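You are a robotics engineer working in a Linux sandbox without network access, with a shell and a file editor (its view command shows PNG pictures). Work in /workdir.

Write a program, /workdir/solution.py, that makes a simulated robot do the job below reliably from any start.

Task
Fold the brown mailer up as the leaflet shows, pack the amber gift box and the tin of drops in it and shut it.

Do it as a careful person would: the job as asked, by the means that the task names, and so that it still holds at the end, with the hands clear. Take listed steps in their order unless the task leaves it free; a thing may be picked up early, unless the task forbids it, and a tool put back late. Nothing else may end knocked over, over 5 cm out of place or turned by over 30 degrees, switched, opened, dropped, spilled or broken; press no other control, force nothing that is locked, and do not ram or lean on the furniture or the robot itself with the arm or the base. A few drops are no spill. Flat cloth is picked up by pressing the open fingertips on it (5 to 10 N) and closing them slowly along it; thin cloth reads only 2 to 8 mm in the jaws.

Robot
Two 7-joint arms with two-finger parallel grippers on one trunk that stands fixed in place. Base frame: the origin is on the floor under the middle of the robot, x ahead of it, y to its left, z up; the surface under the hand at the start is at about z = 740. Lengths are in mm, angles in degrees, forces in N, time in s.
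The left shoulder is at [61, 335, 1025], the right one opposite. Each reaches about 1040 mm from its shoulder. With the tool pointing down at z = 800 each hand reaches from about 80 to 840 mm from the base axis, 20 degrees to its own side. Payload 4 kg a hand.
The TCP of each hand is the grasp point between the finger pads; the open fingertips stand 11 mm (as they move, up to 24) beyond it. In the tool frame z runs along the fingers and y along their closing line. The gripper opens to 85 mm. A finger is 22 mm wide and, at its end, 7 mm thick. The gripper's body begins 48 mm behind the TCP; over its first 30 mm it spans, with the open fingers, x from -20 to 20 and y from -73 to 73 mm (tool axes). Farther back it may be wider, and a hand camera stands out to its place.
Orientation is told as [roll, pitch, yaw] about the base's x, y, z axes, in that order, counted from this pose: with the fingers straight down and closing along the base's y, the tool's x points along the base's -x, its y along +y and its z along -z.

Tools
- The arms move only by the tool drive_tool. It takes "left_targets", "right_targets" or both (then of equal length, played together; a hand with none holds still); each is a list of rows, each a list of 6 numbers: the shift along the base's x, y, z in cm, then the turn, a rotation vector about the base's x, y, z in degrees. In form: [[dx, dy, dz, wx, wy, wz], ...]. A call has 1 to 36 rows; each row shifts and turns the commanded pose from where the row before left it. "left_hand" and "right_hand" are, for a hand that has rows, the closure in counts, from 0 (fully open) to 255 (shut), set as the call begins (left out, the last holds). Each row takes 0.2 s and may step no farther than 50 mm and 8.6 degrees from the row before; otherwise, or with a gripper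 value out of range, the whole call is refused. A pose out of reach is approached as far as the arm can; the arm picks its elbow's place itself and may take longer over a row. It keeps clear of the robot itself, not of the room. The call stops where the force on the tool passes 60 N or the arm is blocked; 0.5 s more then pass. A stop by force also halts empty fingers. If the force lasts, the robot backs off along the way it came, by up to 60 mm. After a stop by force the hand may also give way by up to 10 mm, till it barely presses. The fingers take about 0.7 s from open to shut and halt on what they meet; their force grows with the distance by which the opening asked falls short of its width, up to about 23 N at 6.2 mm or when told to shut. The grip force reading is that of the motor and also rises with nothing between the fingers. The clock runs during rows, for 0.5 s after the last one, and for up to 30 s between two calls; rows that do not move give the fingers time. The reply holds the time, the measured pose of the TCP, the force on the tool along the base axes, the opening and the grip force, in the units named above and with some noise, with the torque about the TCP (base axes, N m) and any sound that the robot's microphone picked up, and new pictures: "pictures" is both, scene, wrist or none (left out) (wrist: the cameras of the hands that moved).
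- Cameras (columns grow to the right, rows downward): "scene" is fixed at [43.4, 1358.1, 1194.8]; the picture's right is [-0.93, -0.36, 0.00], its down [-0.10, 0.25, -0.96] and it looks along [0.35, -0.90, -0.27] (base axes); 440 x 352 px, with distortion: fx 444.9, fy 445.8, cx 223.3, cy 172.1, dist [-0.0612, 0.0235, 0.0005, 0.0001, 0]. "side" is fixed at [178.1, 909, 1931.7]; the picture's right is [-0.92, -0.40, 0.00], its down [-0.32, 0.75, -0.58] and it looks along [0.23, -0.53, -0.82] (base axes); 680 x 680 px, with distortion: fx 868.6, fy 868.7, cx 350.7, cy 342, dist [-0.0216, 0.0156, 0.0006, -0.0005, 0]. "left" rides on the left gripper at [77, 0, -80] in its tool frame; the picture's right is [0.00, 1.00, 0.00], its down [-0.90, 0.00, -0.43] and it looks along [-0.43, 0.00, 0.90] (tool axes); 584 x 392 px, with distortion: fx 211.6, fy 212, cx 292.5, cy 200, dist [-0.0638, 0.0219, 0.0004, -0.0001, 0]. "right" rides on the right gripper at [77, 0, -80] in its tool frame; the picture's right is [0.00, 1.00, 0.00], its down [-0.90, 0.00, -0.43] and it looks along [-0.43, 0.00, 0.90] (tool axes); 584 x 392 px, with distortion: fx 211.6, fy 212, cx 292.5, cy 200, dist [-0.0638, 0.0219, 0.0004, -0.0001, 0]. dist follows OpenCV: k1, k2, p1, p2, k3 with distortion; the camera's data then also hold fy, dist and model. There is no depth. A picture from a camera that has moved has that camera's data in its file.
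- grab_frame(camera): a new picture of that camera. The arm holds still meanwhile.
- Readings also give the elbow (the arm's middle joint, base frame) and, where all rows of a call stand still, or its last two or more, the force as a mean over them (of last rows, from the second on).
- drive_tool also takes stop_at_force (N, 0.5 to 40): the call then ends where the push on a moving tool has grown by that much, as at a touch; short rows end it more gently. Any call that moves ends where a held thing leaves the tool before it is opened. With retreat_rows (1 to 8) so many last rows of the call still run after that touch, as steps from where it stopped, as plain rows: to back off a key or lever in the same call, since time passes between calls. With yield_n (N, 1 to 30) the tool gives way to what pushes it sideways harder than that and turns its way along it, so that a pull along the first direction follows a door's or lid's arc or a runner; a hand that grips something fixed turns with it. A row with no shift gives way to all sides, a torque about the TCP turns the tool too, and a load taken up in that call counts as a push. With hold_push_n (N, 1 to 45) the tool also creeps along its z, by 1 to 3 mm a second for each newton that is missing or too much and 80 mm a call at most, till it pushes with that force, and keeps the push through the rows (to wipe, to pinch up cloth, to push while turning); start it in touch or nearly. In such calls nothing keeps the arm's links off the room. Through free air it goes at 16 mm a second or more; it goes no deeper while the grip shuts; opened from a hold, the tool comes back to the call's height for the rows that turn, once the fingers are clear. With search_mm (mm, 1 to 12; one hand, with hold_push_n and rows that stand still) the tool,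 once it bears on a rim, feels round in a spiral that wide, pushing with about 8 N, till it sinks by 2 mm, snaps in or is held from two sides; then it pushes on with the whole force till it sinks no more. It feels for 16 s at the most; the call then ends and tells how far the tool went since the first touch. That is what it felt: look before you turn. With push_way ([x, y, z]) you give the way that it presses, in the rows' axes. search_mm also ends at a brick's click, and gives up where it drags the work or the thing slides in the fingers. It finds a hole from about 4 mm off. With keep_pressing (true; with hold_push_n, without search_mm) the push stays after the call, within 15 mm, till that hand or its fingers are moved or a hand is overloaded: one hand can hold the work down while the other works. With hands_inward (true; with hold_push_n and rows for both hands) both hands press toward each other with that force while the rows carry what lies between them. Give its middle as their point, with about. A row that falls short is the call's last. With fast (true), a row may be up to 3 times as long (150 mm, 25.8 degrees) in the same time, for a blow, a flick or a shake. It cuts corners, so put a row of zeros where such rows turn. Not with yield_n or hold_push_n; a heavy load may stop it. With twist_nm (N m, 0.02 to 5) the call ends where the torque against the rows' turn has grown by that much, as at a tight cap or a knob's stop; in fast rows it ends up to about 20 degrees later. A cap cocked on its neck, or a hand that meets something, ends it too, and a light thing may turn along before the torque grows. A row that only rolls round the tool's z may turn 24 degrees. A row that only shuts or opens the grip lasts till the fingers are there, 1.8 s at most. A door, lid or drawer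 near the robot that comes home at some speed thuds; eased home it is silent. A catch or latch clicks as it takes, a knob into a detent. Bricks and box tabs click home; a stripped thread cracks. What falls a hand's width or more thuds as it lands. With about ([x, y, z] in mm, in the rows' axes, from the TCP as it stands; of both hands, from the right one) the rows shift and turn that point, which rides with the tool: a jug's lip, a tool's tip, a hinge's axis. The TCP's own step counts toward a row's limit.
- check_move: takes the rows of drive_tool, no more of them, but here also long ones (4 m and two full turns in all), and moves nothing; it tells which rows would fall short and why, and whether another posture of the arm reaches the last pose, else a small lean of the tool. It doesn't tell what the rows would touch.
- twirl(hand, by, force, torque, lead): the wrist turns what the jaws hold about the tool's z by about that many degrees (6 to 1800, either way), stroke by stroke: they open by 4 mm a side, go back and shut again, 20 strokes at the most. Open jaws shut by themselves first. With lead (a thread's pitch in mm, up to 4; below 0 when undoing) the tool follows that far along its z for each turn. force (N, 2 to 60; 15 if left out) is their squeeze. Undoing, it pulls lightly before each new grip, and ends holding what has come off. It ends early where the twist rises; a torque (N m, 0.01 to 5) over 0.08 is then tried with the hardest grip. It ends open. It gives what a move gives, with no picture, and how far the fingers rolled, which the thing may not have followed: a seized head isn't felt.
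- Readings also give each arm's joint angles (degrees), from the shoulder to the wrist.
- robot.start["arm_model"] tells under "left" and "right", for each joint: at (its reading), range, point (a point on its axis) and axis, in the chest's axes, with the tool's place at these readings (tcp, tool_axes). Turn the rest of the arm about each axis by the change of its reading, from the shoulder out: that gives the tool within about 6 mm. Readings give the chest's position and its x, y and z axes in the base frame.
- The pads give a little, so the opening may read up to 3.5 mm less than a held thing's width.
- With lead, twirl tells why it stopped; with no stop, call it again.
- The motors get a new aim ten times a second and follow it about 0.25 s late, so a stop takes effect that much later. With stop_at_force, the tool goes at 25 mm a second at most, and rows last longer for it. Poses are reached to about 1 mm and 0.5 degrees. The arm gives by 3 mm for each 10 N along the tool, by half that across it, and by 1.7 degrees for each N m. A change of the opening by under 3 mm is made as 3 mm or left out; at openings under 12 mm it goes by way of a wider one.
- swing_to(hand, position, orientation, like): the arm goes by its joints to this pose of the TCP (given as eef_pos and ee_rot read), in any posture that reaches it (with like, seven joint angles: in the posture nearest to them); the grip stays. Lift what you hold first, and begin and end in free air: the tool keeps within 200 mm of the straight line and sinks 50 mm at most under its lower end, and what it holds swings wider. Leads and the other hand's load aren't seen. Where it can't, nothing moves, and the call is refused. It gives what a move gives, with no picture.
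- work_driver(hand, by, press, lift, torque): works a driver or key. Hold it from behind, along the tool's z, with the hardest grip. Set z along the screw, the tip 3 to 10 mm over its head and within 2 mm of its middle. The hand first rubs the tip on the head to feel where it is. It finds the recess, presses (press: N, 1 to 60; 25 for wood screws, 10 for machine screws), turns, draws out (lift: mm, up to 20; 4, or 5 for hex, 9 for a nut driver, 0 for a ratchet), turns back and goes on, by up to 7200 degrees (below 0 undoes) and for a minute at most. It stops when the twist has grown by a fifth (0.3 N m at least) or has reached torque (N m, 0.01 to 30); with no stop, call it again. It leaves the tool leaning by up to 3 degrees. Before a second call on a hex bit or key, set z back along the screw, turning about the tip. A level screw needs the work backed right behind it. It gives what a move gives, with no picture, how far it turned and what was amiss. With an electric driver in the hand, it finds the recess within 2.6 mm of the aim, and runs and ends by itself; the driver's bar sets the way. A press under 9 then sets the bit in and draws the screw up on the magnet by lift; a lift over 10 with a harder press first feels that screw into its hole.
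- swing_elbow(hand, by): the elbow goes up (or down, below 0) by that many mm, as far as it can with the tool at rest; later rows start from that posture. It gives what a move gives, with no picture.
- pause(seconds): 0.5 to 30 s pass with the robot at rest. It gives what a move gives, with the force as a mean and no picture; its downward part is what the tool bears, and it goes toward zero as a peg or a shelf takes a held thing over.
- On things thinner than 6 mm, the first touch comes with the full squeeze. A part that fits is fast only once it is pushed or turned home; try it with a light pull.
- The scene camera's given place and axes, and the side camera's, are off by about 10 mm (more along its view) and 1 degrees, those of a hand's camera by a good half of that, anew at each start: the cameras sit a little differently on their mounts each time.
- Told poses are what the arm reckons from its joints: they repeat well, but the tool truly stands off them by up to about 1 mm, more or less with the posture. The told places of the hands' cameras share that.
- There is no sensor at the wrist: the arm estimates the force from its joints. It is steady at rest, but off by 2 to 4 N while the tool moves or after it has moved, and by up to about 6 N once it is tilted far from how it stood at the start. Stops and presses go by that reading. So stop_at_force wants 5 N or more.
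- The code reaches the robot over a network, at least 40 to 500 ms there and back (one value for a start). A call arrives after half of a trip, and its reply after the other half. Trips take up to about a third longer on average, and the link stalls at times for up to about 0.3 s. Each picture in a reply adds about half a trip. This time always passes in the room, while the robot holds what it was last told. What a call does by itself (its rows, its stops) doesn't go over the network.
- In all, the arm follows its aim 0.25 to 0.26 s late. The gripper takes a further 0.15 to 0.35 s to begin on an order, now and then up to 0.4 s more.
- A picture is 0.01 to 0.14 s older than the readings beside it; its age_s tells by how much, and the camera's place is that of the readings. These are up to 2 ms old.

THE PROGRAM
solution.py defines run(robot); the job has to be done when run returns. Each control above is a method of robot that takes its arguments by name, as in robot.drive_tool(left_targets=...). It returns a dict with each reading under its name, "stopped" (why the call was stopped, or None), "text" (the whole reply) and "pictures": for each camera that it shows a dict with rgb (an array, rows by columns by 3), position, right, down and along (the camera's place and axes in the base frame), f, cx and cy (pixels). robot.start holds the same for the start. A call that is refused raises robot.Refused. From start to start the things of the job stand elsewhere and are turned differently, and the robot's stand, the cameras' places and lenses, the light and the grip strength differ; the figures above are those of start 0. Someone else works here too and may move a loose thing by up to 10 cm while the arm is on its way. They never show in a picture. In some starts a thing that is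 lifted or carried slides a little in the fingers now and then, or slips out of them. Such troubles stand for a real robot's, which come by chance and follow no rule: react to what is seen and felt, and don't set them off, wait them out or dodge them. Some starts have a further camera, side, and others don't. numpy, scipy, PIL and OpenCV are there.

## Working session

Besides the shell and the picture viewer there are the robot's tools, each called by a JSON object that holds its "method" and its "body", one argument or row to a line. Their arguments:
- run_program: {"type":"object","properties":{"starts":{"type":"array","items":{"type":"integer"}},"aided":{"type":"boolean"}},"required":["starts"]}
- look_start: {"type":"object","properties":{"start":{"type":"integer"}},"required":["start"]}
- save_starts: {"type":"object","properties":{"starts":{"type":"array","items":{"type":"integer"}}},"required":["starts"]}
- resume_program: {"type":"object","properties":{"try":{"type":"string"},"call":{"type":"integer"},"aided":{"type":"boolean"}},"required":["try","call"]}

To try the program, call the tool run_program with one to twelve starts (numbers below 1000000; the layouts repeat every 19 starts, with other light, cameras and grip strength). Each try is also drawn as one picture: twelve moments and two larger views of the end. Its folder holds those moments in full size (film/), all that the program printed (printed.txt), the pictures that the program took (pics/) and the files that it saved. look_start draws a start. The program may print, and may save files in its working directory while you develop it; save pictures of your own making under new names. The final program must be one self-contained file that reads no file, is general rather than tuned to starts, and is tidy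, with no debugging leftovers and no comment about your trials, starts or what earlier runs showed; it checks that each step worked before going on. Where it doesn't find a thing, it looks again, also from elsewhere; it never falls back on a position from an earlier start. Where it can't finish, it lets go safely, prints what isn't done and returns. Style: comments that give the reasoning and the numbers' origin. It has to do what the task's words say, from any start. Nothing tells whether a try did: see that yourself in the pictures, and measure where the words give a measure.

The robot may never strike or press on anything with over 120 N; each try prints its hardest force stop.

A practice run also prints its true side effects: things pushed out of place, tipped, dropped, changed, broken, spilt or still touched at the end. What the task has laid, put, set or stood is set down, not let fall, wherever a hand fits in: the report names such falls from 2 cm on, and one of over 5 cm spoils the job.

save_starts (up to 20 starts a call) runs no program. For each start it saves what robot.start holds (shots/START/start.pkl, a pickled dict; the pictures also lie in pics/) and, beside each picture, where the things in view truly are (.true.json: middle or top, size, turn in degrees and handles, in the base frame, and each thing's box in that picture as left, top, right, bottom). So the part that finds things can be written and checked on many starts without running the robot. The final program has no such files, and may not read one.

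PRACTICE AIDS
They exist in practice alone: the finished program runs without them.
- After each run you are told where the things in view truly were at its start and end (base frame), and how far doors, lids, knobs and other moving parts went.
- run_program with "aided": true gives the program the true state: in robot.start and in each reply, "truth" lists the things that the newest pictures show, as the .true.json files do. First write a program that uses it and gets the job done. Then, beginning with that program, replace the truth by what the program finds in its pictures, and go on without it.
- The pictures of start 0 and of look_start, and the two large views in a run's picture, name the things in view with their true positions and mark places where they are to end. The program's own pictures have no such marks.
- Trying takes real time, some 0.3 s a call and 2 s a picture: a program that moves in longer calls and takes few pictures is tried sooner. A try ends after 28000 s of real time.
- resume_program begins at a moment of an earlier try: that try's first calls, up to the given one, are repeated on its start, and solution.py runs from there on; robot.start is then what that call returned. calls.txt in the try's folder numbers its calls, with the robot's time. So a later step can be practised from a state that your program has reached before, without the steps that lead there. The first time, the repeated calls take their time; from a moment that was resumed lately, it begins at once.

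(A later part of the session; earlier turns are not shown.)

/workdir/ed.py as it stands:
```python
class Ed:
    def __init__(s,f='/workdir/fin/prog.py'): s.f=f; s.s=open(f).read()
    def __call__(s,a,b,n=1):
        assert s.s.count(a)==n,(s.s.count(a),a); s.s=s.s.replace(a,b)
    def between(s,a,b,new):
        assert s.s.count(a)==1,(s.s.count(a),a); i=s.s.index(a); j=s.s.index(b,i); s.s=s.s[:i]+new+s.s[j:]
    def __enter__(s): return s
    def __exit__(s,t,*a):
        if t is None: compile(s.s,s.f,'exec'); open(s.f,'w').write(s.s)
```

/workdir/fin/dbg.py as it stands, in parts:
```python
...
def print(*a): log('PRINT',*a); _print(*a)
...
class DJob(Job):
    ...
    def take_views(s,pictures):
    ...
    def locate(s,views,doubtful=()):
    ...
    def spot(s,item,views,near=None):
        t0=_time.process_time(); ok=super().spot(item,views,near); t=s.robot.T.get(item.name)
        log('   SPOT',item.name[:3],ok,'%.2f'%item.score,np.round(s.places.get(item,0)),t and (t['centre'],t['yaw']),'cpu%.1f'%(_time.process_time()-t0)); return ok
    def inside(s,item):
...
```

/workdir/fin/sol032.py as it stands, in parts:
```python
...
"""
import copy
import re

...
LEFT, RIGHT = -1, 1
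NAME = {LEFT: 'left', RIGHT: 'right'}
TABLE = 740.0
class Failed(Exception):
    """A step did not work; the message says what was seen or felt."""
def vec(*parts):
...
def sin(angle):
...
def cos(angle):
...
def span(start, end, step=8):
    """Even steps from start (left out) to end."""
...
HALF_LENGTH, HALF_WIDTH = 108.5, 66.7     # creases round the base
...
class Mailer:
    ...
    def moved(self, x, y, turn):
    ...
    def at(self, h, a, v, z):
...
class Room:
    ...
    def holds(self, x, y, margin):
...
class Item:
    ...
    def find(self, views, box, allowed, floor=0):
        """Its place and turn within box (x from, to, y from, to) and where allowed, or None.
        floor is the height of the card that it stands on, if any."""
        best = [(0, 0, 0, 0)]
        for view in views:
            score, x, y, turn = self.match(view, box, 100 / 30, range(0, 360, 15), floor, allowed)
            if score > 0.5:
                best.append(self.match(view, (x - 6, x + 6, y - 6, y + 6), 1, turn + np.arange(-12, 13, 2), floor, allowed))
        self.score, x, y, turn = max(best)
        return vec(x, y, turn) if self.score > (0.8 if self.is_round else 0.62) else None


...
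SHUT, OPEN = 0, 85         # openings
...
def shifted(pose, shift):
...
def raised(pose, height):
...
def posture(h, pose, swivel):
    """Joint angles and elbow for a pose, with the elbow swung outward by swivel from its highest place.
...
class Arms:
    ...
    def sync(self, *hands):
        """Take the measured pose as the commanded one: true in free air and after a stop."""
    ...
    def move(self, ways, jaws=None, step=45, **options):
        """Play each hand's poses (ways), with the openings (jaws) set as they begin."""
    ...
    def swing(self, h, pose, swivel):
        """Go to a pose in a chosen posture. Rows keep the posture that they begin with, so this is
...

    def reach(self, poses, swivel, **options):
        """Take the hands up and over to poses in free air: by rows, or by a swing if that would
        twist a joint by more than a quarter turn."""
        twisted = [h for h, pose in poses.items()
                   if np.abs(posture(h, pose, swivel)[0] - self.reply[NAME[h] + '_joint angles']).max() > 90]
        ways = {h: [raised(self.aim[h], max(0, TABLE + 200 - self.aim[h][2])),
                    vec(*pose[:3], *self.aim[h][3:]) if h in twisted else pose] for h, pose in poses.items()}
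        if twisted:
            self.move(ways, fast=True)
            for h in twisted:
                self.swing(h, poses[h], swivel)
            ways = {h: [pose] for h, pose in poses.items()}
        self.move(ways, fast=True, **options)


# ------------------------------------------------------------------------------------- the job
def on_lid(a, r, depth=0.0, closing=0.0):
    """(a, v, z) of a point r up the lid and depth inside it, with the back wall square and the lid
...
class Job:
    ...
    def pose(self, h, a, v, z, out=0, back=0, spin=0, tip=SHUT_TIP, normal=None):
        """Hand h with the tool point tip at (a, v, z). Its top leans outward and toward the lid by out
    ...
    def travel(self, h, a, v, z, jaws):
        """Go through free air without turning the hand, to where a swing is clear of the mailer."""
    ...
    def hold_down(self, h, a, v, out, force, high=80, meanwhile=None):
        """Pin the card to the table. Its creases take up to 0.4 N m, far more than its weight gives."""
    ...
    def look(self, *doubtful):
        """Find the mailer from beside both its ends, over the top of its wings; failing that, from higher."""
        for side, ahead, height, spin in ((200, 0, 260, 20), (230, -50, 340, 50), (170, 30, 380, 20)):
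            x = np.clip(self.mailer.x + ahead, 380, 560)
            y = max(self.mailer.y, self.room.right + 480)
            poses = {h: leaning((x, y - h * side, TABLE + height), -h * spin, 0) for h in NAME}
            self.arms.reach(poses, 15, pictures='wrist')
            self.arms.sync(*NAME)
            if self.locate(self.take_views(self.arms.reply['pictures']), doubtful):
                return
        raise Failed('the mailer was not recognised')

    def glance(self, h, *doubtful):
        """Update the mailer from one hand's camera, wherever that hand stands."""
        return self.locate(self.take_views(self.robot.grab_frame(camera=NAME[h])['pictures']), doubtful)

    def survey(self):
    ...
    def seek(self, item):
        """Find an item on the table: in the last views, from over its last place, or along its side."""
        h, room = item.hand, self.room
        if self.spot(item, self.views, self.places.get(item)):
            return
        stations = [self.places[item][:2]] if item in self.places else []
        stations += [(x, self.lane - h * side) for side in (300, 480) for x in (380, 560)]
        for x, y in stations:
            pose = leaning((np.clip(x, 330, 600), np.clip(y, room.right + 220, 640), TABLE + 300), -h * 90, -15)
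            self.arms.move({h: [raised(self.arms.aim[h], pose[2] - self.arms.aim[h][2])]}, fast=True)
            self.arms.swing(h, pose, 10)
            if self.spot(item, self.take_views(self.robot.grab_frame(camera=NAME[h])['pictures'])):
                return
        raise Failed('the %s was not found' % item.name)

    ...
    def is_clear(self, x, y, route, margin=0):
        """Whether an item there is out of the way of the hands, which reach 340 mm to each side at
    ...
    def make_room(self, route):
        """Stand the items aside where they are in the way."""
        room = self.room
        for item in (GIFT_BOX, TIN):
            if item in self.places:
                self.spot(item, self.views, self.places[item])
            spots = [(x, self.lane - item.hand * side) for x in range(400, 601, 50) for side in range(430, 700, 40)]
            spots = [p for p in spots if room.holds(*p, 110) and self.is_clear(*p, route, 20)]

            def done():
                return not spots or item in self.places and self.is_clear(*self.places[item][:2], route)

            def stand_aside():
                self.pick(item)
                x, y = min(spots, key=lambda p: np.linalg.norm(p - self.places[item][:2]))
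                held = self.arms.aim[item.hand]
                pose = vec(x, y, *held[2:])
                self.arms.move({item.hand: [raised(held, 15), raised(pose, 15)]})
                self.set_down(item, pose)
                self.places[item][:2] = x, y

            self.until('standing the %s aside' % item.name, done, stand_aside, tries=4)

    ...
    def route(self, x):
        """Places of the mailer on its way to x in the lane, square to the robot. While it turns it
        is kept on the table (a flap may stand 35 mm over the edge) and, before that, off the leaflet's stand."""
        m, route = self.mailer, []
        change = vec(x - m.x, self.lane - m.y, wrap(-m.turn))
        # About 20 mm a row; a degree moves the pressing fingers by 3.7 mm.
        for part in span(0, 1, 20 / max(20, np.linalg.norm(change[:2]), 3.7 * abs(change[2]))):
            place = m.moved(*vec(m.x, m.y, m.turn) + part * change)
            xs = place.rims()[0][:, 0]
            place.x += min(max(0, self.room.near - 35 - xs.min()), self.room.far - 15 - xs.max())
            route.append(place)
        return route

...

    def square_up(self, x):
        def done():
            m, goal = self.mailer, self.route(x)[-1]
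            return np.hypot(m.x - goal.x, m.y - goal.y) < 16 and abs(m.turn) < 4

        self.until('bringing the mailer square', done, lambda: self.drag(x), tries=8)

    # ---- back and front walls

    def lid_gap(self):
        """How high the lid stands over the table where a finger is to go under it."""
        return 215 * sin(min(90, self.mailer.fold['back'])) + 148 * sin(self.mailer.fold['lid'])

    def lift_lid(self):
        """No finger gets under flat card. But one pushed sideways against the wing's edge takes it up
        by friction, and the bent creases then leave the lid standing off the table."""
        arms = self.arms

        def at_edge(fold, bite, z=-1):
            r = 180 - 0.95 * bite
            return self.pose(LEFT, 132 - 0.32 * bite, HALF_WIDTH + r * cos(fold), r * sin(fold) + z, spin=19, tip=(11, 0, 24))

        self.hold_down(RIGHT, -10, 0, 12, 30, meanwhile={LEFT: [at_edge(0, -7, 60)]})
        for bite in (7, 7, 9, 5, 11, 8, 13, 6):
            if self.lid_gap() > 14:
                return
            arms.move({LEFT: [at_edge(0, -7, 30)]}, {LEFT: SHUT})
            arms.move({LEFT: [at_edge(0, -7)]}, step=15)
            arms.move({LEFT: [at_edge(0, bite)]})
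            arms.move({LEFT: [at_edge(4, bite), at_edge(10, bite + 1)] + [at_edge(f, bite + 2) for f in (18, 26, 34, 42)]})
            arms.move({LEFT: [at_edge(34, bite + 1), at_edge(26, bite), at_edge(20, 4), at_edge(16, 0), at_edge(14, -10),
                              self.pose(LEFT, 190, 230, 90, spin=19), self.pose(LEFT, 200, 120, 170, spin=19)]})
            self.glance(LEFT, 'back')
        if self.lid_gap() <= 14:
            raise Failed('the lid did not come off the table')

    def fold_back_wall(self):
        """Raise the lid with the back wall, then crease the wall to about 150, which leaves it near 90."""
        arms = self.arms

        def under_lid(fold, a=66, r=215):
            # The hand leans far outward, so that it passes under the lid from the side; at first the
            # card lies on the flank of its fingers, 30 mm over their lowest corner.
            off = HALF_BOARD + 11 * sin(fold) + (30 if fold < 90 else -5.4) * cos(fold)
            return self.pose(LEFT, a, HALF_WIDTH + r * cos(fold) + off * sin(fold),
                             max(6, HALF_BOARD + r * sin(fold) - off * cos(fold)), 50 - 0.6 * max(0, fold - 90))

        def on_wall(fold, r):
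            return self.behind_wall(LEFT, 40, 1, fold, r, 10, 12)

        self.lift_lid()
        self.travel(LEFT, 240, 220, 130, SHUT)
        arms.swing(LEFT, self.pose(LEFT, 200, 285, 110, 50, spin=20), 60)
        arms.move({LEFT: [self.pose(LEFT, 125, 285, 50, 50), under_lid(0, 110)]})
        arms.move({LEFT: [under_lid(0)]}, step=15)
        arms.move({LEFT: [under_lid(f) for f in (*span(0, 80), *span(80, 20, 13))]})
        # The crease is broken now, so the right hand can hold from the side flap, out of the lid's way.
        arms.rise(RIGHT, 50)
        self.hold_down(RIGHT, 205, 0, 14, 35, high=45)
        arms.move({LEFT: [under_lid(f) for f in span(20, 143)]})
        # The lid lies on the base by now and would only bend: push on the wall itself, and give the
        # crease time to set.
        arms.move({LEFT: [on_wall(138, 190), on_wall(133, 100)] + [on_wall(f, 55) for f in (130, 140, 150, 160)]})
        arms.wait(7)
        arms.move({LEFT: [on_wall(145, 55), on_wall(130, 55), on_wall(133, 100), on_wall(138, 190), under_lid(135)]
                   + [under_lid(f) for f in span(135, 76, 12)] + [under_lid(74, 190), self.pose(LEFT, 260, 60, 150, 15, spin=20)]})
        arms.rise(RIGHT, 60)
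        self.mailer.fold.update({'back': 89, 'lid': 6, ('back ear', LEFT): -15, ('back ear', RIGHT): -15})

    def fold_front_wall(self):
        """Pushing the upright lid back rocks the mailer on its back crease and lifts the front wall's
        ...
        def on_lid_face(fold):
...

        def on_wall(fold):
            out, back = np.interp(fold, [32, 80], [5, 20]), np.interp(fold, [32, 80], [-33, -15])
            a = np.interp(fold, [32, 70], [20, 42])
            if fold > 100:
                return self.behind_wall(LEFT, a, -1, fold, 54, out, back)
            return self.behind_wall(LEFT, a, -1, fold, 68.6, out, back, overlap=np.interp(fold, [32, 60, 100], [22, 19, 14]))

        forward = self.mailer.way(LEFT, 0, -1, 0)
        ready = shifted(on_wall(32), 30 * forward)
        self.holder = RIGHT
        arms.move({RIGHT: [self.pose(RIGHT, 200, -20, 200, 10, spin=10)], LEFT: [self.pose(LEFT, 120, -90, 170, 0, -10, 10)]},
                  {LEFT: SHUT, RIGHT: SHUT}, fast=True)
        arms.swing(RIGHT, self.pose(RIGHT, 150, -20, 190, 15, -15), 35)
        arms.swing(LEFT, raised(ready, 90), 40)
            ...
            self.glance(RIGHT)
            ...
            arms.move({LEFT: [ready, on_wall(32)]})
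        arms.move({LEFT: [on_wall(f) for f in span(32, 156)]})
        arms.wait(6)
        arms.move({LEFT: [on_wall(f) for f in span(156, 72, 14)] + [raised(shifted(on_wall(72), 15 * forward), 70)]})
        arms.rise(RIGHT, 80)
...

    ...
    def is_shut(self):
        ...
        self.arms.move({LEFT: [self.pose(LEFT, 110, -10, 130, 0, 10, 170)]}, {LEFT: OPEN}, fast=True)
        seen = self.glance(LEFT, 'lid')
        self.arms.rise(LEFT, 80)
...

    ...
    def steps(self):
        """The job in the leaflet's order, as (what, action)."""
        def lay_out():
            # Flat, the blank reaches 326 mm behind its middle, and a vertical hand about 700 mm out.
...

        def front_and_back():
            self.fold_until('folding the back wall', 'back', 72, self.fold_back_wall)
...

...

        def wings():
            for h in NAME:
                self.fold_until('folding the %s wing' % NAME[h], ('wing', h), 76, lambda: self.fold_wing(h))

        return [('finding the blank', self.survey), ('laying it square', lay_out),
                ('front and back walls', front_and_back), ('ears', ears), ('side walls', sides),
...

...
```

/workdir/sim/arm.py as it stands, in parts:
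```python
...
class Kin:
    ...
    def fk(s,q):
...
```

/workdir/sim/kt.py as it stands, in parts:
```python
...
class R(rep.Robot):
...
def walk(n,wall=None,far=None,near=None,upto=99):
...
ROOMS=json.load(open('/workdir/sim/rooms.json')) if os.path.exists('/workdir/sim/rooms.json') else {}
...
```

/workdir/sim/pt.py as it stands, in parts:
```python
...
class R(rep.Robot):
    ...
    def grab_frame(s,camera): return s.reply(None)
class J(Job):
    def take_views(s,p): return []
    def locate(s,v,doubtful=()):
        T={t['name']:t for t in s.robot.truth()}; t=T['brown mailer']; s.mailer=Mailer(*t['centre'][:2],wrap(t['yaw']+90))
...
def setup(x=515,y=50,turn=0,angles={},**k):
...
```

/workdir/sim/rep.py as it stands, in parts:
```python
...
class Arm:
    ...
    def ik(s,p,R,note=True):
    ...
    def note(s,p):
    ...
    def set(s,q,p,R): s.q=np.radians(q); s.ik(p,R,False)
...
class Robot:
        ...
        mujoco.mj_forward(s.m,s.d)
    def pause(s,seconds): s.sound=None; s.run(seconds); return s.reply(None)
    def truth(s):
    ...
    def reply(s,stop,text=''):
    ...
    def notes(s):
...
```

```bash
cd /workdir; cat > sim/f1.py <<'E'
import sys; sys.path[:0]=['/workdir/sim','/workdir/fin']
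from pt import *
r,j=setup(497,43,0,angles={"B":(92,153),"lid":(8,22),"LBe":(-15,11),"RBe":(-15,11)})
j.fold_front_wall()
E
time python3 sim/f1.py; sed -n '/def truth/,$p' sim/rep.py | head -70
```

```text
 496,43,0 B=88 LBe=-4 RBe=-4 | 
fold_front_wall:1040 505,43,0 B=79 | R:padm~lid:0
fold_front_wall:1041 505,43,0  |  !! l j4=140 sw44..45
fold_front_wall:1042 498,43,0  | F~L:padm:0
hold_down:615 498,43,0  | F~L:padm:0
hold_down:616 498,43,-0 F=28 | F~L:padm:6
press_down:524 498,43,-0  | F~L:padm:5
fold_front_wall:1051 499,44,-0 F=140 LFe=-8 RFe=-7 | F~L:padm:8 LFe~Lo:73 RFe~Ro:74 LFe~base:129 RFe~base:129
fold_front_wall:1052 501,44,-0  | LFe~base:128 RFe~base:128 LFe~Lo:73 RFe~Ro:74
fold_front_wall:1053 500,44,-0 F=81 LFe=-1 RFe=-1 | LFe~base:109 RFe~base:109 LFe~Lo:57 RFe~Ro:59
    def truth(s):
        d=s.d; b=d.body('base'); R=b.xmat.reshape(3,3)
        T=[{'name':'brown mailer','centre':list(b.xpos*1e3),'yaw':round(np.degrees(np.arctan2(R[1,0],R[0,0])),1),'tilt':round(np.degrees(np.arccos(min(1,R[2,2]))))}]
        for n,a in zip(s.names,s.qa): T.append({'name':'brown mailer '+n,'pivot':list(d.body(n).xpos*1e3),'now':round(np.degrees(d.qpos[a]),1)})
        for n,k in(('amber gift box','gift'),('tin of drops','tin')):
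            R=d.body(k).xmat.reshape(3,3); T.append({'name':n,'centre':list(d.body(k).xpos*1e3),'yaw':np.degrees(np.arctan2(R[1,0],R[0,0]))})
        return T
    def reply(s,stop,text=''):
        o={'stopped':stop,'text':text+(' sound: click' if getattr(s,'sound',None) else ''),'time_s':s.d.time,'pictures':{},'truth':s.truth()}
        for h in s.arm:
            p,R=s.tool(h); q=s.d.joint(h[0].upper()+'pa').qpos[0]
            o[h+'_eef_pos']=list(p); o[h+'_ee_rot']=list(Rot.from_matrix(R@R0).as_euler('xyz',degrees=True)); o[h+'_contact_force']=list(s.F[h]); o[h+'_ft_torque']=[0,0,0]
            o[h+'_grip_width']=2*(57.12*np.sin(np.arctan2(37.6,43)-q)+5); o[h+'_grip_force']=0; o[h+'_joint angles']=list(np.degrees(s.arm[h].q))
        return o
    def notes(s):
        t=' '.join('%s~%s:%.0f'%(*k,v) for k,v in s.touch.items() if not(k[1] in('base','Ri') and 'pad' in k[0] or k[0]=='F' and 'pad' in k[1] and v>15)); w=[s.warn[len(s.warn)//2]+' x%d'%len(s.warn)] if s.warn else []; s.touch={}; s.warn=[]
        for h,a in s.arm.items():
            if a.worst[0]<6: w.append('%s %s sw%.0f..%.0f'%(h[0],a.worst[1],min(a.sw),max(a.sw)))
            if a.ymin<s.wall+90: w.append('wall %.0f'%(a.ymin-s.wall))
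            if a.sw and min(a.sw)<-25: w.append('%s inward %.0f'%(h[0],min(a.sw)))
            a.reset()
        if s.agap<15: w.append('arms %.0f'%s.agap)
        s.agap=999
        return t+(' !! '+' ; '.join(w) if w else '')
    def view(s,az=200,el=30,dist=900,W=400,H=330,f=640,at=None):
        m,d=s.m,s.d; c=d.body('base').xpos+[0,0,.07] if at is None else np.array(at)/1e3; az,el=np.radians([az,el])
        n=np.array([np.cos(az)*np.cos(el),np.sin(az)*np.cos(el),np.sin(el)]); r=np.array([-np.sin(az),np.cos(az),0]); dn=np.cross(r,n)
        X,Y=np.meshgrid((np.arange(W)-W/2)/f,(np.arange(H)-H/2)/f); D=(-n+X[...,None]*r+Y[...,None]*dn).reshape(-1,3); D/=np.linalg.norm(D,axis=1)[:,None]
        g=np.zeros(W*H,np.int32); t=np.zeros(W*H); N=np.zeros(W*H*3)
        mujoco.mj_multiRay(m,d,c+n*dist/1e3,D.ravel(),None,1,-1,g,t,N,W*H,10)
        N=N.reshape(-1,3); sh=.55+.3*np.abs(N@np.array([.3,.5,.81]))+.2*np.abs((N*D).sum(1))
        im=(np.clip(m.geom_rgba[g,:3]*sh[:,None],0,1)*255).reshape(H,W,3); G=g.reshape(H,W); im[G<0]=220
        e=np.zeros((H,W),bool); e[1:]|=G[1:]!=G[:-1]; e[:,1:]|=G[:,1:]!=G[:,:-1]; im[e]*=.45
        return im[...,::-1].astype(np.uint8).copy()
    def snap(s,tag,**k):
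        im=s.view(**k); cv2.putText(im,tag,(4,14),0,.5,(0,0,255),1); s.frames.append(im)
    def sheet(s,fn='/workdir/view/a.png',cols=4):
        F=s.frames+[s.frames[0]*0]*(-len(s.frames)%cols); cv2.imwrite(fn,np.vstack([np.hstack(F[i:i+cols]) for i in range(0,len(F),cols)])); s.frames=[]
real	0m9.523s
user	0m9.654s
sys	0m0.040s
```

```bash
cd /workdir; for s in 40 46 49 52; do echo == $s; grep -E "SEE|===|PRINT|CRUTCH|HEARD|INSIDE" runs/032_start$s/log.txt | sed -n '/step 3/,$p' | sed 's/cpu.*//; s/   SEE True//' | cut -c1-140; done; grep -c "" runs/032_start*/log.txt
```

```text
== 40
=== step 3 ears call 135
 [ 0.1 -0.8 -0.3] ?LFe=87(82) ?LBe=82(82) 
 [-0.3 -0.9 -0.4] ?RFe=87(83) ?RBe=82(82) 
=== step 4 side walls call 165
198 [486] fold_side:1160  Lt=94 Li=86 L25 R9 w0.0/2.9 HEARD click, click
 [-1.  -0.7  0.1] 
234 [554] fold_side:1160  Rt=91 Ri=89 R22 w2.9/0.0 HEARD click, click
 [-0.2 -0.7  0.3] 
=== step 5 packing the gift box call 240
   INSIDE amb 0.80 [ 37.  11. 183.] [35. 10.  1.]
 [ 0.  -0.8  0.3] 
=== step 6 packing the tin call 254
   INSIDE tin 0.97 [37. 18.  1.] [  37.   19. -177.]
 [ 0.5 -0.9 -0.4] 
=== step 7 wings call 268
 [ 0.5 -0.5 -0.4] ?Lw=84(86) 
 [ 0.7 -1.1 -0.4] ?Rw=87(86) 
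=== step 8 shutting the lid call 306
 [ 0.1 -1.1 -0.2] ?lid=91(91) ?tuck=89(89) 
 [-1.1 -1.  -0.1] ?lid=91(91) 
PRINT done
== 46
=== step 3 ears call 117
 [ 0.   0.4 -0.4] ?LFe=87(83) ?LBe=81(82) 
 [-0.5  0.1 -0.4] ?RFe=87(83) ?RBe=84(82) 
=== step 4 side walls call 147
180 [479] fold_side:1160  Lt=94 Li=86 L23 w0.0/3.2 HEARD click, click
 [-0.2  1.3 -0.3] RFe=87(82) 
215 [550] fold_side:1156   L9 w2.8/36.4 HEARD click, click
 [-0.1  1.  -0.2] 
=== step 5 packing the gift box call 223
PRINT packing the amber gift box: stopped in row 1 (left hand): the force on the tool changed by as much as was asked; the commanded pose no
 [-0.1  1.1 -0.2] 
   INSIDE amb 0.00 None [363.  63. -24.]
 [-0.1  0.9 -0.2] 
   INSIDE amb 0.84 [38. 13. -1.] [ 37.  11. 179.]
 [ 0.1  1.2 -0.2] 
=== step 6 packing the tin call 251
   INSIDE tin 0.97 [37. 18.  1.] [ 36.  20. 153.]
 [0.7 0.7 0. ] 
=== step 7 wings call 265
 [ 0.1  0.9 -0.1] ?Lw=82(86) 
 [-0.2  0.7 -0.1] ?Rw=88(86) 
=== step 8 shutting the lid call 303
 [0.5 1.  0.1] ?lid=91(91) ?tuck=89(89) 
 [-0.  -0.7  0.2] ?lid=91(91) 
PRINT done
== 49
=== step 3 ears call 101
 [-0.8  1.9 -0. ] ?LFe=87(82) ?LBe=88(82) 
 [ 1.5  2.3 -0. ] LFe=87(82) LBe=88(82) ?RFe=87(84) ?RBe=89(82) Rw=5(-1) 
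=== step 4 side walls call 131
163 [488] fold_side:1160  Lt=90 Li=90 L25 R10 w0.0/2.7 HEARD click, click
 [1.9 0.4 0.2] 
199 [570] fold_side:1157   L10 w2.7/0.0 HEARD click, click
 [1.2 0.5 0.1] 
 [1.1 0.3 0.1] 
=== step 5 packing the gift box call 215
   INSIDE amb 0.80 [34. 11.  2.] [  34.   11. -179.]
 [ 0.3 -0.7  0.2] 
=== step 6 packing the tin call 232
PRINT packing the tin of drops: stopped in row 6 (right hand): the held thing left the tool; the commanded pose is now the measured one
 [1.3 1.4 0.1] 
   INSIDE tin 0.00 None [437. -95. 174.]
 [1.5 0.7 0. ] 
   INSIDE tin 0.97 [34. 22. -0.] [ 34.  20. -97.]
 [ 0.7 -1.5  0.1] 
=== step 7 wings call 261
 [ 0.8 -0.   0. ] ?Lw=85(86) 
 [ 0.9  0.7 -0.1] ?Rw=96(86) 
=== step 8 shutting the lid call 299
 [1.1 0.5 0. ] ?lid=91(91) ?tuck=89(89) 
 [-1.6 -1.5 -0.1] ?lid=91(91) 
PRINT done
== 52
=== step 3 ears call 83
 [-0.9 -0.9 -0.4] ?LFe=87(82) ?LBe=81(82) 
 [-0.5 -1.3 -0.3] ?RFe=87(84) ?RBe=80(82) 
=== step 4 side walls call 113
146 [372] fold_side:1160  Lt=94 Li=85 L23 w0.0/2.9 HEARD click, click
 [-1.2 -0.7 -0.2] 
182 [442] fold_side:1160  Rt=93 Ri=87 R22 w3.3/0.0 HEARD click, click
 [-0.4 -1.1  0.2] 
=== step 5 packing the gift box call 188
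   INSIDE amb 0.92 [ 37.   5. 181.] [34.  6.  0.]
 [-0.8 -1.1  0. ] 
=== step 6 packing the tin call 206
   INSIDE tin 0.90 [41. 18. -1.] [  37.   20. -171.]
 [-0.3 -0.3  0.1] 
=== step 7 wings call 220
 [-0.2 -1.3 -0.1] ?Lw=86(86) 
 [-0.8 -1.1  0.1] ?Rw=79(86) 
=== step 8 shutting the lid call 258
 [-1.6 -1.3  0.5] ?lid=91(91) ?tuck=89(89) 
 [-0.7 -2.3  0.6] ?lid=91(91) 
PRINT done
runs/032_start38/log.txt:87
runs/032_start40/log.txt:398
runs/032_start46/log.txt:401
runs/032_start49/log.txt:392
runs/032_start52/log.txt:342
runs/032_start53/log.txt:108
```

```bash
cd /workdir; sed -n 1,36p runs/032_start52/log.txt | cut -c1-190; grep -E "SPOT|pick:792|stand_aside|make_room" runs/032_start52/log.txt | sed -n 3,40p | cut -c1-150
```

```text
=== step 0 finding the blank call 0
1 [8] survey:693/swing @435,-157,41   w85.1/85.1
2 [16] survey:693/swing    w85.1/85.1
3 [16] survey:698    w85.1/85.1
4 [19] survey:698    w85.1/85.1
5 [20] survey:698    w85.1/85.1
   SPOT amb True 0.95 [270. 247.  58.] ([272.0, 247.0, 751.0], -122.0) cpu2.6
   SPOT tin True 0.92 [ 461. -532.    0.] ([462.0, -532.0, 750.0], 100.0) cpu0.1
ROOM {'near': np.float64(180.0), 'right': np.float64(-745.0), 'left': np.float64(550.0), 'far': np.float64(735.0)} 45.0 [array([-0.1,  0.8,  0.1,  4. ,  1.7, -9.3,  0.5]), array([ 0.3, -0.1,
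=== step 1 laying it square call 5
   SPOT amb True 0.95 [270. 247.  58.] ([272.0, 247.0, 751.0], -122.0) cpu0.2
   SPOT tin True 0.92 [ 461. -532.    0.] ([462.0, -532.0, 750.0], 100.0) cpu0.0
6 [27] drag:938    w0.0/0.0
7 [28] drag:939    w0.0/0.0
8 [29] drag:941    w0.0/0.0
9 [32] drag:943 @391,-3,11   w0.0/0.0
10 [33] drag:944    w0.0/0.0
11 [36] square_up:952    w0.0/0.0
   SEE True [-0.3 -1.3  0.2] cpu0.0
12 [37] drag:938    w0.0/0.0
13 [38] drag:939    w0.0/0.0
14 [39] drag:941   L13 R9 w0.0/0.0
15 [40] drag:943 @385,45,1  L12 R10 w0.0/0.0
16 [41] drag:944    w0.0/0.0
17 [43] square_up:952    w0.0/0.0
   SEE True [-0.1 -1.3 -0.2] cpu0.1
=== step 2 front and back walls call 17
18 [45] hold_down:615    w0.0/0.0
19 [46] hold_down:616   R14 w0.0/0.0
20 [48] hold_down:617   R32 w0.0/0.0
21 [49] lift_lid:973   R32 w0.0/0.0
22 [50] lift_lid:974   R31 w0.0/0.0
23 [51] lift_lid:975   L10 R32 w0.0/0.0
24 [53] lift_lid:976  lid=4 R32 w0.0/0.0
25 [56] lift_lid:977   R32 w0.0/0.0
26 [56] lift_lid:979/grab_    w-1.0/-1.0
   SPOT amb True 0.95 [270. 247.  58.] ([272.0, 247.0, 751.0], -122.0) cpu0.2
   SPOT tin True 0.92 [ 461. -532.    0.] ([462.0, -532.0, 750.0], 100.0) cpu0.0
   SPOT amb False 0.00 [270. 247.  58.] ([269.0, 258.0, 751.0], -121.0) cpu0.2
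   SPOT tin True 0.88 [ 461. -530.    0.] ([462.0, -532.0, 750.0], 100.0) cpu0.0
   SPOT amb False 0.00 [270. 247.  58.] ([269.0, 258.0, 751.0], -121.0) cpu0.2
   SPOT tin True 0.88 [ 463. -532.    0.] ([462.0, -532.0, 750.0], 100.0) cpu0.0
   SPOT amb False 0.00 [270. 247.  58.] ([269.0, 258.0, 751.0], -121.0) cpu0.2
   SPOT tin True 0.86 [ 462. -531.    0.] ([462.0, -532.0, 750.0], 100.0) cpu0.0
   SPOT amb False 0.00 [270. 247.  58.] ([269.0, 258.0, 751.0], -121.0) cpu0.2
   SPOT amb True 0.91 [268. 257.  60.] ([269.0, 258.0, 751.0], -121.0) cpu0.5
   SPOT amb True 0.86 [269. 258.  60.] ([269.0, 258.0, 751.0], -121.0) cpu0.2
   SPOT amb True 0.85 [269. 257.  58.] ([269.0, 258.0, 751.0], -121.0) cpu0.2
198 [475] pick:792    w49.5/0.0
   SPOT tin True 0.91 [ 462. -531.    0.] ([462.0, -532.0, 750.0], 100.0) cpu0.0
   SPOT tin True 0.97 [ 461. -533.    0.] ([462.0, -532.0, 750.0], 100.0) cpu0.0
   SPOT tin True 0.96 [ 461. -532.    0.] ([462.0, -532.0, 750.0], 100.0) cpu0.0
213 [508] pick:792    w85.1/53.7
```

```bash
cd /workdir; python3 - <<'E'
from ed import Ed
with Ed() as e:
    e.between('    def lift_lid(self):','    def fold_back_wall(self):','''    def lift_lid(self):
        """No finger gets under flat card. But one pushed sideways against the wing's edge takes it up
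        by friction, and the bent creases then leave the lid standing off the table."""
        arms = self.arms

        def at_edge(fold, bite, z):
            r = 180 - 0.95 * bite
            return self.pose(LEFT, 132 - 0.32 * bite, HALF_WIDTH + r * cos(fold), r * sin(fold) + z, spin=19, tip=(11, 0, 24))

        # Strokes as (fold, bite) and the height to aim at. The arm yields to a bite by about 1 N a mm.
        # Flat card meets only the very tip, so a firm, short stroke first kinks the lid's crease; the
        # edge then lies 12 mm up the finger, and a light, long stroke carries it far enough.
        firm = ((0, 12), (4, 12), (10, 14), (15, 16), (20, 18), (16, 8)), -6
        light = ((0, 7), (4, 7), (10, 8), (18, 9), (26, 9), (34, 9), (42, 9), (34, 8), (26, 7), (20, 4), (16, 0)), -1
        self.hold_down(RIGHT, -10, 0, 12, 30, meanwhile={LEFT: [at_edge(0, -7, 60)]})
        for extra in (0, 2, -2, 4):
            for stroke, z in (firm, light):
                if self.lid_gap() > 27:
                    return
                arms.move({LEFT: [at_edge(0, -7, 30)]}, {LEFT: SHUT})
                arms.move({LEFT: [at_edge(0, -7, max(z, -2.5))]}, step=15)
                way = [at_edge(fold, bite + extra, z) for fold, bite in stroke]
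                arms.move({LEFT: way[:1]})
                arms.move({LEFT: way[1:] + [at_edge(14, -10, z), self.pose(LEFT, 190, 230, 90, spin=19),
                                            self.pose(LEFT, 200, 120, 170, spin=19)]})
                self.glance([LEFT], 'back')
        if self.lid_gap() <= 27:
            raise Failed('the lid did not come off the table')

''')
    e('''        """How high the lid stands over the table where a finger is to go under it."""''','''        """How high the lid stands over the table where a finger, 14 mm high, is to go under it."""''')
    e('''        self.lift_lid()
        self.travel(LEFT, 240, 220, 130, SHUT)
        arms.swing(LEFT, self.pose(LEFT, 200, 285, 110, 50, spin=20), 60)
''','''        self.lay_square()
        self.lift_lid()
        self.travel(LEFT, 240, 220, 130, SHUT)
        arms.swing(LEFT, self.pose(LEFT, 200, 260, 110, 50, spin=20), 60)
''')
    e('''        # The lid lies on the base by now and would only bend: push on the wall itself, and give the
        # crease time to set.
''','''        # Pushed further, the lid's own crease would give: push on the wall itself, and give its
        # crease time to set.
''')
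    e('''    # ---- back and front walls
''','''    def lay_square(self):
        # Flat, the blank reaches 326 mm behind its middle, and a vertical hand about 700 mm out.
        x = min(425, self.room.far - 350)
        self.make_room([self.mailer] + self.route(x))
        self.square_up(x)

    # ---- back and front walls
''')
    e.between('        def lay_out():','        def front_and_back():','')
    e("('laying it square', lay_out)","('laying it square', self.lay_square)")
    e('''    def glance(self, h, *doubtful):
        """Update the mailer from one hand's camera, wherever that hand stands."""
        return self.locate(self.take_views(self.robot.grab_frame(camera=NAME[h])['pictures']), doubtful)
''','''    def grab_views(self, hands):
        return self.take_views({NAME[h]: self.robot.grab_frame(camera=NAME[h])['pictures'][NAME[h]] for h in hands})

    def glance(self, hands, *doubtful):
        """Update the mailer from these hands' cameras, wherever they stand."""
        return self.locate(self.grab_views(hands), doubtful)
''')
    e("self.take_views(self.robot.grab_frame(camera=NAME[h])['pictures'])):","self.grab_views([h])):")
    e("self.glance(LEFT, 'lid')","self.glance([LEFT], 'lid')")
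    e.between("        forward = self.mailer.way(LEFT, 0, -1, 0)\n","        arms.move({LEFT: [on_wall(f) for f in span(32, 156)]})",'''        def before_wall(fold, distance):
            return shifted(on_wall(fold), self.mailer.way(LEFT, 0, -distance, 0))

        self.holder = RIGHT
        arms.move({RIGHT: [self.pose(RIGHT, 200, -20, 200, 10, spin=10)], LEFT: [self.pose(LEFT, 120, -90, 170, 0, -10, 10)]},
                  {LEFT: SHUT, RIGHT: SHUT}, fast=True)
        arms.swing(RIGHT, self.pose(RIGHT, 150, -20, 190, 15, -15), 35)
        arms.swing(LEFT, raised(before_wall(32, 30), 90), 40)
        if self.mailer.fold['front'] < 30:
            arms.move({RIGHT: [on_lid_face(110)] + [on_lid_face(f) for f in span(110, 52)]})
            # Rocking slides the mailer back by about 15 mm and opens the back wall to about 70.
            self.mailer = self.mailer.moved(*self.mailer.at(RIGHT, 0, 15, 0)[:2], self.mailer.turn)
            self.mailer.fold.update(back=72, front=30)
            arms.move({LEFT: [before_wall(32, 45), on_wall(32)]})
            arms.move({RIGHT: [on_lid_face(f) for f in span(56, 100)]})
            self.hold_down(RIGHT, -8, 0, 25, 35)
            self.glance(NAME)
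        else:
            self.hold_down(RIGHT, -8, 15, 25, 35)
            arms.move({LEFT: [before_wall(32, 30), on_wall(32)]})
''')
    e("raised(shifted(on_wall(72), 15 * forward), 70)","raised(before_wall(72, 15), 70)")
    e.between('    def reach(self, poses, swivel, **options):','# ------------------------------------------------------------------------------------- the job','''    def reach(self, poses, swivel, **options):
        """Take the hands up and over to poses in free air: by rows, or by a swing if that would twist
        a joint by more than a quarter turn or the right elbow has strayed toward the windbreak."""
        twisted = [h for h, pose in poses.items()
                   if np.abs(posture(h, pose, swivel)[0] - self.reply[NAME[h] + '_joint angles']).max() > 90
                   or h == RIGHT and np.linalg.norm(posture(h, self.aim[h], swivel)[1] - self.reply['right_elbow']) > 70]
        ways = {h: [raised(self.aim[h], max(0, TABLE + 200 - self.aim[h][2])),
                    vec(*pose[:3], *self.aim[h][3:]) if h in twisted else pose] for h, pose in poses.items()}
        if twisted:
            self.move(ways, fast=True)
            for h in twisted:
                self.swing(h, poses[h], swivel)
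            ways = {h: [pose] for h, pose in poses.items()}
        self.move(ways, fast=True, **options)


''')
    e('''            self.arms.reach(poses, 15, pictures='wrist')
            self.arms.sync(*NAME)
''','''            try:
                self.arms.reach(poses, 15, pictures='wrist')
            except Failed as trouble:
                print('looking:', trouble)
                continue
            self.arms.sync(*NAME)
''')
    e("spots = [p for p in spots if room.holds(*p, 110) and self.is_clear(*p, route, 20)]","spots = [p for p in spots if room.holds(*p, 60) and p[1] > room.right + 110 and self.is_clear(*p, route, 20)]")
    e("('wing', h), 76,","('wing', h), 72,")
    e("""        self.score, x, y, turn = max(best)
        return vec(x, y, turn) if self.score > (0.8 if self.is_round else 0.62) else None""","""        score, x, y, turn = max(best)
        return vec(x, y, turn) if score > (0.8 if self.is_round else 0.62) else None""")
    e('''        """Places of the mailer on its way to x in the lane, square to the robot. While it turns it
        is kept on the table (a flap may stand 35 mm over the edge) and, before that, off the leaflet's stand."""''','''        """Places of the mailer on its way to x in the lane, square to the robot. While it turns, it is
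        kept off the leaflet's stand and, as far as that allows, within 35 mm of the table's edge."""''')
with Ed('/workdir/fin/dbg.py') as e:
    e("'%.2f'%item.score,","",2)
with Ed('/workdir/sim/kt.py') as e:
    e("def take_views(s,p): return []","def take_views(s,p): return []\n        def grab_views(s,p): return []")
with Ed('/workdir/sim/pt.py') as e:
    e("def take_views(s,p): return []","def take_views(s,p): return []\n    def grab_views(s,p): return []")
with Ed('/workdir/sim/rep.py') as e:
    e("o[h+'_joint angles']=list(np.degrees(s.arm[h].q))","o[h+'_joint angles']=list(np.degrees(s.arm[h].q)); o[h+'_elbow']=s.arm[h].P[3]")
E
cat sim/rooms.json; time python3 sim/kt.py 99 $(seq 0 18) 2>&1 | cut -c1-150
```

```text
{"0": [180, 765, -545], "1": [180, 770, -745], "2": [280, 870, -590], "3": [292, 882, -635], "4": [267, 857, -635], "5": [295, 885, -710], "6": [277, 867, -545], "7": [192, 782, -590], "8": [252, 842, -540], "9": [277, 867, -600], "10": [235, 830, -645], "11": [185, 745, -740], "12": [235, 830, -645], "13": [287, 877, -670], "14": [187, 777, -720], "15": [340, 930, -750], "16": [232, 822, -675], "17": [265, 855, -620], "18": [285, 925, -700]}== 0 [180, 765, -545] [12, 40, 140, 219, 343, 364, 390, 481, 554] calls 268
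   drag:951  !! l j4=140 sw-8..-2
   fold_front_wall:1066<fold_until:749  !! l j4=139 sw44..45
   reach:557<look:673  !! wall 44
== 1 [180, 770, -745] [12, 78, 177, 256, 380, 407, 433, 525, 597] calls 290
   fold_front_wall:1066<fold_until:749  !! l j4=139 sw44..45
== 2 [280, 870, -590] [13, 79, 176, 255, 379, 404, 430, 523, 595] calls 290
   fold_front_wall:1066<fold_until:749  !! l j4=139 sw44..45
== 3 [292, 882, -635] [13, 68, 168, 247, 371, 396, 422, 515, 587] calls 284
   fold_front_wall:1066<fold_until:749  !! l j4=139 sw44..45
== 4 [267, 857, -635] [13, 78, 178, 257, 381, 407, 433, 525, 597] calls 290
   fold_front_wall:1066<fold_until:749  !! l j4=139 sw44..45
== 5 [295, 885, -710] [13, 62, 160, 239, 363, 384, 410, 502, 574] calls 283
   fold_front_wall:1066<fold_until:749  !! l j4=139 sw44..45
== 6 [277, 867, -545] [13, 40, 140, 219, 343, 363, 389, 480, 553] calls 268
   fold_front_wall:1066<fold_until:749  !! l j4=139 sw44..45
   reach:557<look:673  !! wall 44
== 7 [192, 782, -590] [13, 69, 168, 247, 371, 392, 417, 509, 582] calls 284
   fold_front_wall:1066<fold_until:749  !! l j4=139 sw44..45
== 8 [252, 842, -540] [13, 66, 165, 244, 368, 394, 420, 512, 584] calls 284
   fold_front_wall:1066<fold_until:749  !! l j4=140 sw44..46
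   reach:557<look:673  !! wall 42
== 9 [277, 867, -600] [13, 65, 163, 242, 367, 387, 413, 506, 578] calls 285
   fold_front_wall:1066<fold_until:749  !! l j4=139 sw44..45
== 10 [235, 830, -645] [13, 61, 160, 239, 363, 383, 409, 501, 573] calls 283
   fold_front_wall:1066<fold_until:749  !! l j4=139 sw44..45
== 11 [185, 745, -740] [13, 45, 144, 223, 347, 372, 398, 490, 563] calls 270
   fold_front_wall:1066<fold_until:749  !! l j4=140 sw44..45
== 12 [235, 830, -645] [12, 67, 163, 242, 366, 388, 414, 507, 579] calls 283
   fold_front_wall:1066<fold_until:749  !! l j4=139 sw44..45
== 13 [287, 877, -670] [13, 43, 139, 218, 342, 364, 389, 481, 553] calls 268
   fold_front_wall:1066<fold_until:749  !! l j4=139 sw44..45
== 14 [187, 777, -720] [12, 53, 152, 231, 355, 376, 402, 494, 566] calls 271
   fold_front_wall:1066<fold_until:749  !! l j4=139 sw44..45
== 15 [340, 930, -750] [12, 45, 141, 220, 344, 366, 389, 481, 553] calls 266
   fold_front_wall:1066<fold_until:749  !! l j4=139 sw44..45
== 16 [232, 822, -675] [13, 45, 142, 220, 345, 368, 394, 486, 559] calls 268
   fold_front_wall:1066<fold_until:749  !! l j4=139 sw44..45
== 17 [265, 855, -620] [12, 42, 142, 221, 345, 369, 394, 486, 559] calls 268
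   fold_front_wall:1066<fold_until:749  !! l j4=139 sw44..45
== 18 [285, 925, -700] [12, 74, 171, 250, 374, 396, 422, 514, 587] calls 289
   fold_front_wall:1066<fold_until:749  !! l j4=139 sw44..45
real	0m44.873s
user	0m44.874s
sys	0m0.141s
```

```bash
cd /workdir/sim; cat > kw.py <<'E'
from kt import *
def chk(s,t0):
    a=s.arm['right']
    if a.sw and a.ymin<-450: print('%-60s y%4.0f sw%3.0f..%3.0f'%('<'.join('%s:%d'%(f.function,f.lineno) for f in inspect.stack(0)[2:9] if f.filename.endswith('prog.py') and f.function not in('move','until','<lambda>'))[:60],a.ymin,a.sw[0],a.sw[-1]),np.round(s.cmd['right'][0]),np.round(a.P[3]),np.round(a.P[5]))
    n=s.notes(); s.calls+=1
R.chk=chk
for n in map(int,sys.argv[1:]):
    near,far,wall=ROOMS[str(n)]; print('==',n); walk(n,-530,far,near)
E
python3 kw.py 0 8
```

```text
== 0
reach:557<look:673<fold_until:749<front_and_back:1330        y-459 sw 38.. 38 [ 415. -140. 1000.] [ 233. -456. 1387.] [ 415. -215. 1300.]
reach:557<look:673<fold_until:749<front_and_back:1334        y-494 sw 47.. 51 [ 525. -140. 1000.] [ 308. -494. 1323.] [ 525. -271. 1280.]
swing:537<fold_wing:1240<fold_until:749<wings:1350           y-460 sw 28.. 28 [ 592. -145.  961.] [ 328. -460. 1322.] [ 592. -364. 1180.]
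== 8
reach:557<look:673<fold_until:749<front_and_back:1330        y-461 sw 39.. 40 [ 425. -140. 1000.] [ 243. -458. 1382.] [ 425. -215. 1300.]
reach:557<look:673<fold_until:749<front_and_back:1334        y-494 sw 47.. 51 [ 525. -140. 1000.] [ 308. -494. 1323.] [ 525. -271. 1280.]
swing:537<fold_wing:1240<fold_until:749<wings:1350           y-460 sw 28.. 28 [ 592. -145.  961.] [ 328. -460. 1322.] [ 592. -364. 1180.]
```

```bash
cd /workdir; python3 - <<'E'
from ed import Ed
with Ed() as e:
    e.between('    def reach(self, poses, swivel, **options):','        ways = {h: [raised(self.aim[h], max(0, TABLE + 200','''    def reach(self, poses, swivel, **options):
        """Take the hands up and over to poses in free air: by rows, or by a swing if that would
        twist a joint by more than a quarter turn."""
        # Rows let an elbow sink outward bit by bit; on the right that would end at the windbreak.
        sunk = posture(RIGHT, self.aim[RIGHT], swivel)[1][2] - self.reply['right_elbow'][2]
        if sunk > 20:
            with contextlib.suppress(self.robot.Refused):
                self.note(self.robot.swing_elbow(hand='right', by=float(sunk)))
        twisted = [h for h, pose in poses.items()
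                   if np.abs(posture(h, pose, swivel)[0] - self.reply[NAME[h] + '_joint angles']).max() > 90]
''')
    e('import copy\n','import contextlib\nimport copy\n')
with Ed('/workdir/sim/rep.py') as e:
    e("    def pause(s,seconds): s.sound","""    def swing_elbow(s,hand,by):
        a=s.arm[hand]; z=a.P[3][2]+by; p,R=s.cmd[hand]
        for _ in range(200):
            J=a.k.fk(a.q)[2]; n=np.linalg.svd(J)[2][-1]*.015; q=max((a.q+n,a.q-n),key=lambda q:a.k.fk(q)[3][3][2])
            if a.P[3][2]>z or (q<a.k.lim[:,0]).any() or (q>a.k.lim[:,1]).any(): break
            a.q=q; a.ik(p,R,False)
        s.d.time+=2; return s.reply(None)
    def pause(s,seconds): s.sound""")
E
cd sim; python3 kw.py 0 8 6; python3 kt.py 99 0 8 15 | cut -c1-150; python3 ks.py 440 45 3 back | tail -5;  python3 ks.py 380 45 -3 back | tail -5
```

```text
== 0
swing:538<fold_wing:1245<fold_until:754<wings:1355           y-460 sw 28.. 28 [ 592. -145.  961.] [ 328. -460. 1322.] [ 592. -364. 1180.]
== 8
swing:538<fold_wing:1245<fold_until:754<wings:1355           y-460 sw 28.. 28 [ 592. -145.  961.] [ 328. -460. 1322.] [ 592. -364. 1180.]
== 6
swing:538<fold_wing:1245<fold_until:754<wings:1355           y-460 sw 28.. 28 [ 592. -145.  961.] [ 328. -460. 1322.] [ 592. -364. 1180.]
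== 0 [180, 765, -545] [12, 40, 139, 220, 343, 363, 388, 482, 556] calls 260
   drag:956  !! l j4=140 sw-8..-2
   fold_front_wall:1071<fold_until:754  !! l j4=139 sw44..45
== 8 [252, 842, -540] [13, 64, 162, 243, 366, 392, 416, 510, 585] calls 275
   fold_front_wall:1071<fold_until:754  !! l j4=140 sw44..46
== 15 [340, 930, -750] [12, 42, 137, 219, 341, 363, 388, 482, 556] calls 260
   fold_front_wall:1071<fold_until:754  !! l j4=139 sw44..45
fold_back_wall:1028                  l sw  73..  72 j7=172         y 373 
hold_down:621<fold_back_wall:1031    r sw  34..  35                y-442 
fold_back_wall:1032                  l sw  71..  30 j7=168         y 210 
rise:529<fold_back_wall:1039         r sw  35..  36                y-443 
reach:566<look:678                   l sw  40..  29                y 245 | r sw  13..   7 j7=167         y-353 
== back
fold_back_wall:1026                  l sw  63..  76 j7=175         y 411 
fold_back_wall:1027                  l sw  76..  75 j7=174         y 367 
fold_back_wall:1028                  l sw  75..  75 j7=172         y 367 
fold_back_wall:1032                  l sw  74..  33 j7=168         y 215 
```

```bash
cd /workdir; ./mkd 0 2
```

```text
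(no output)
```

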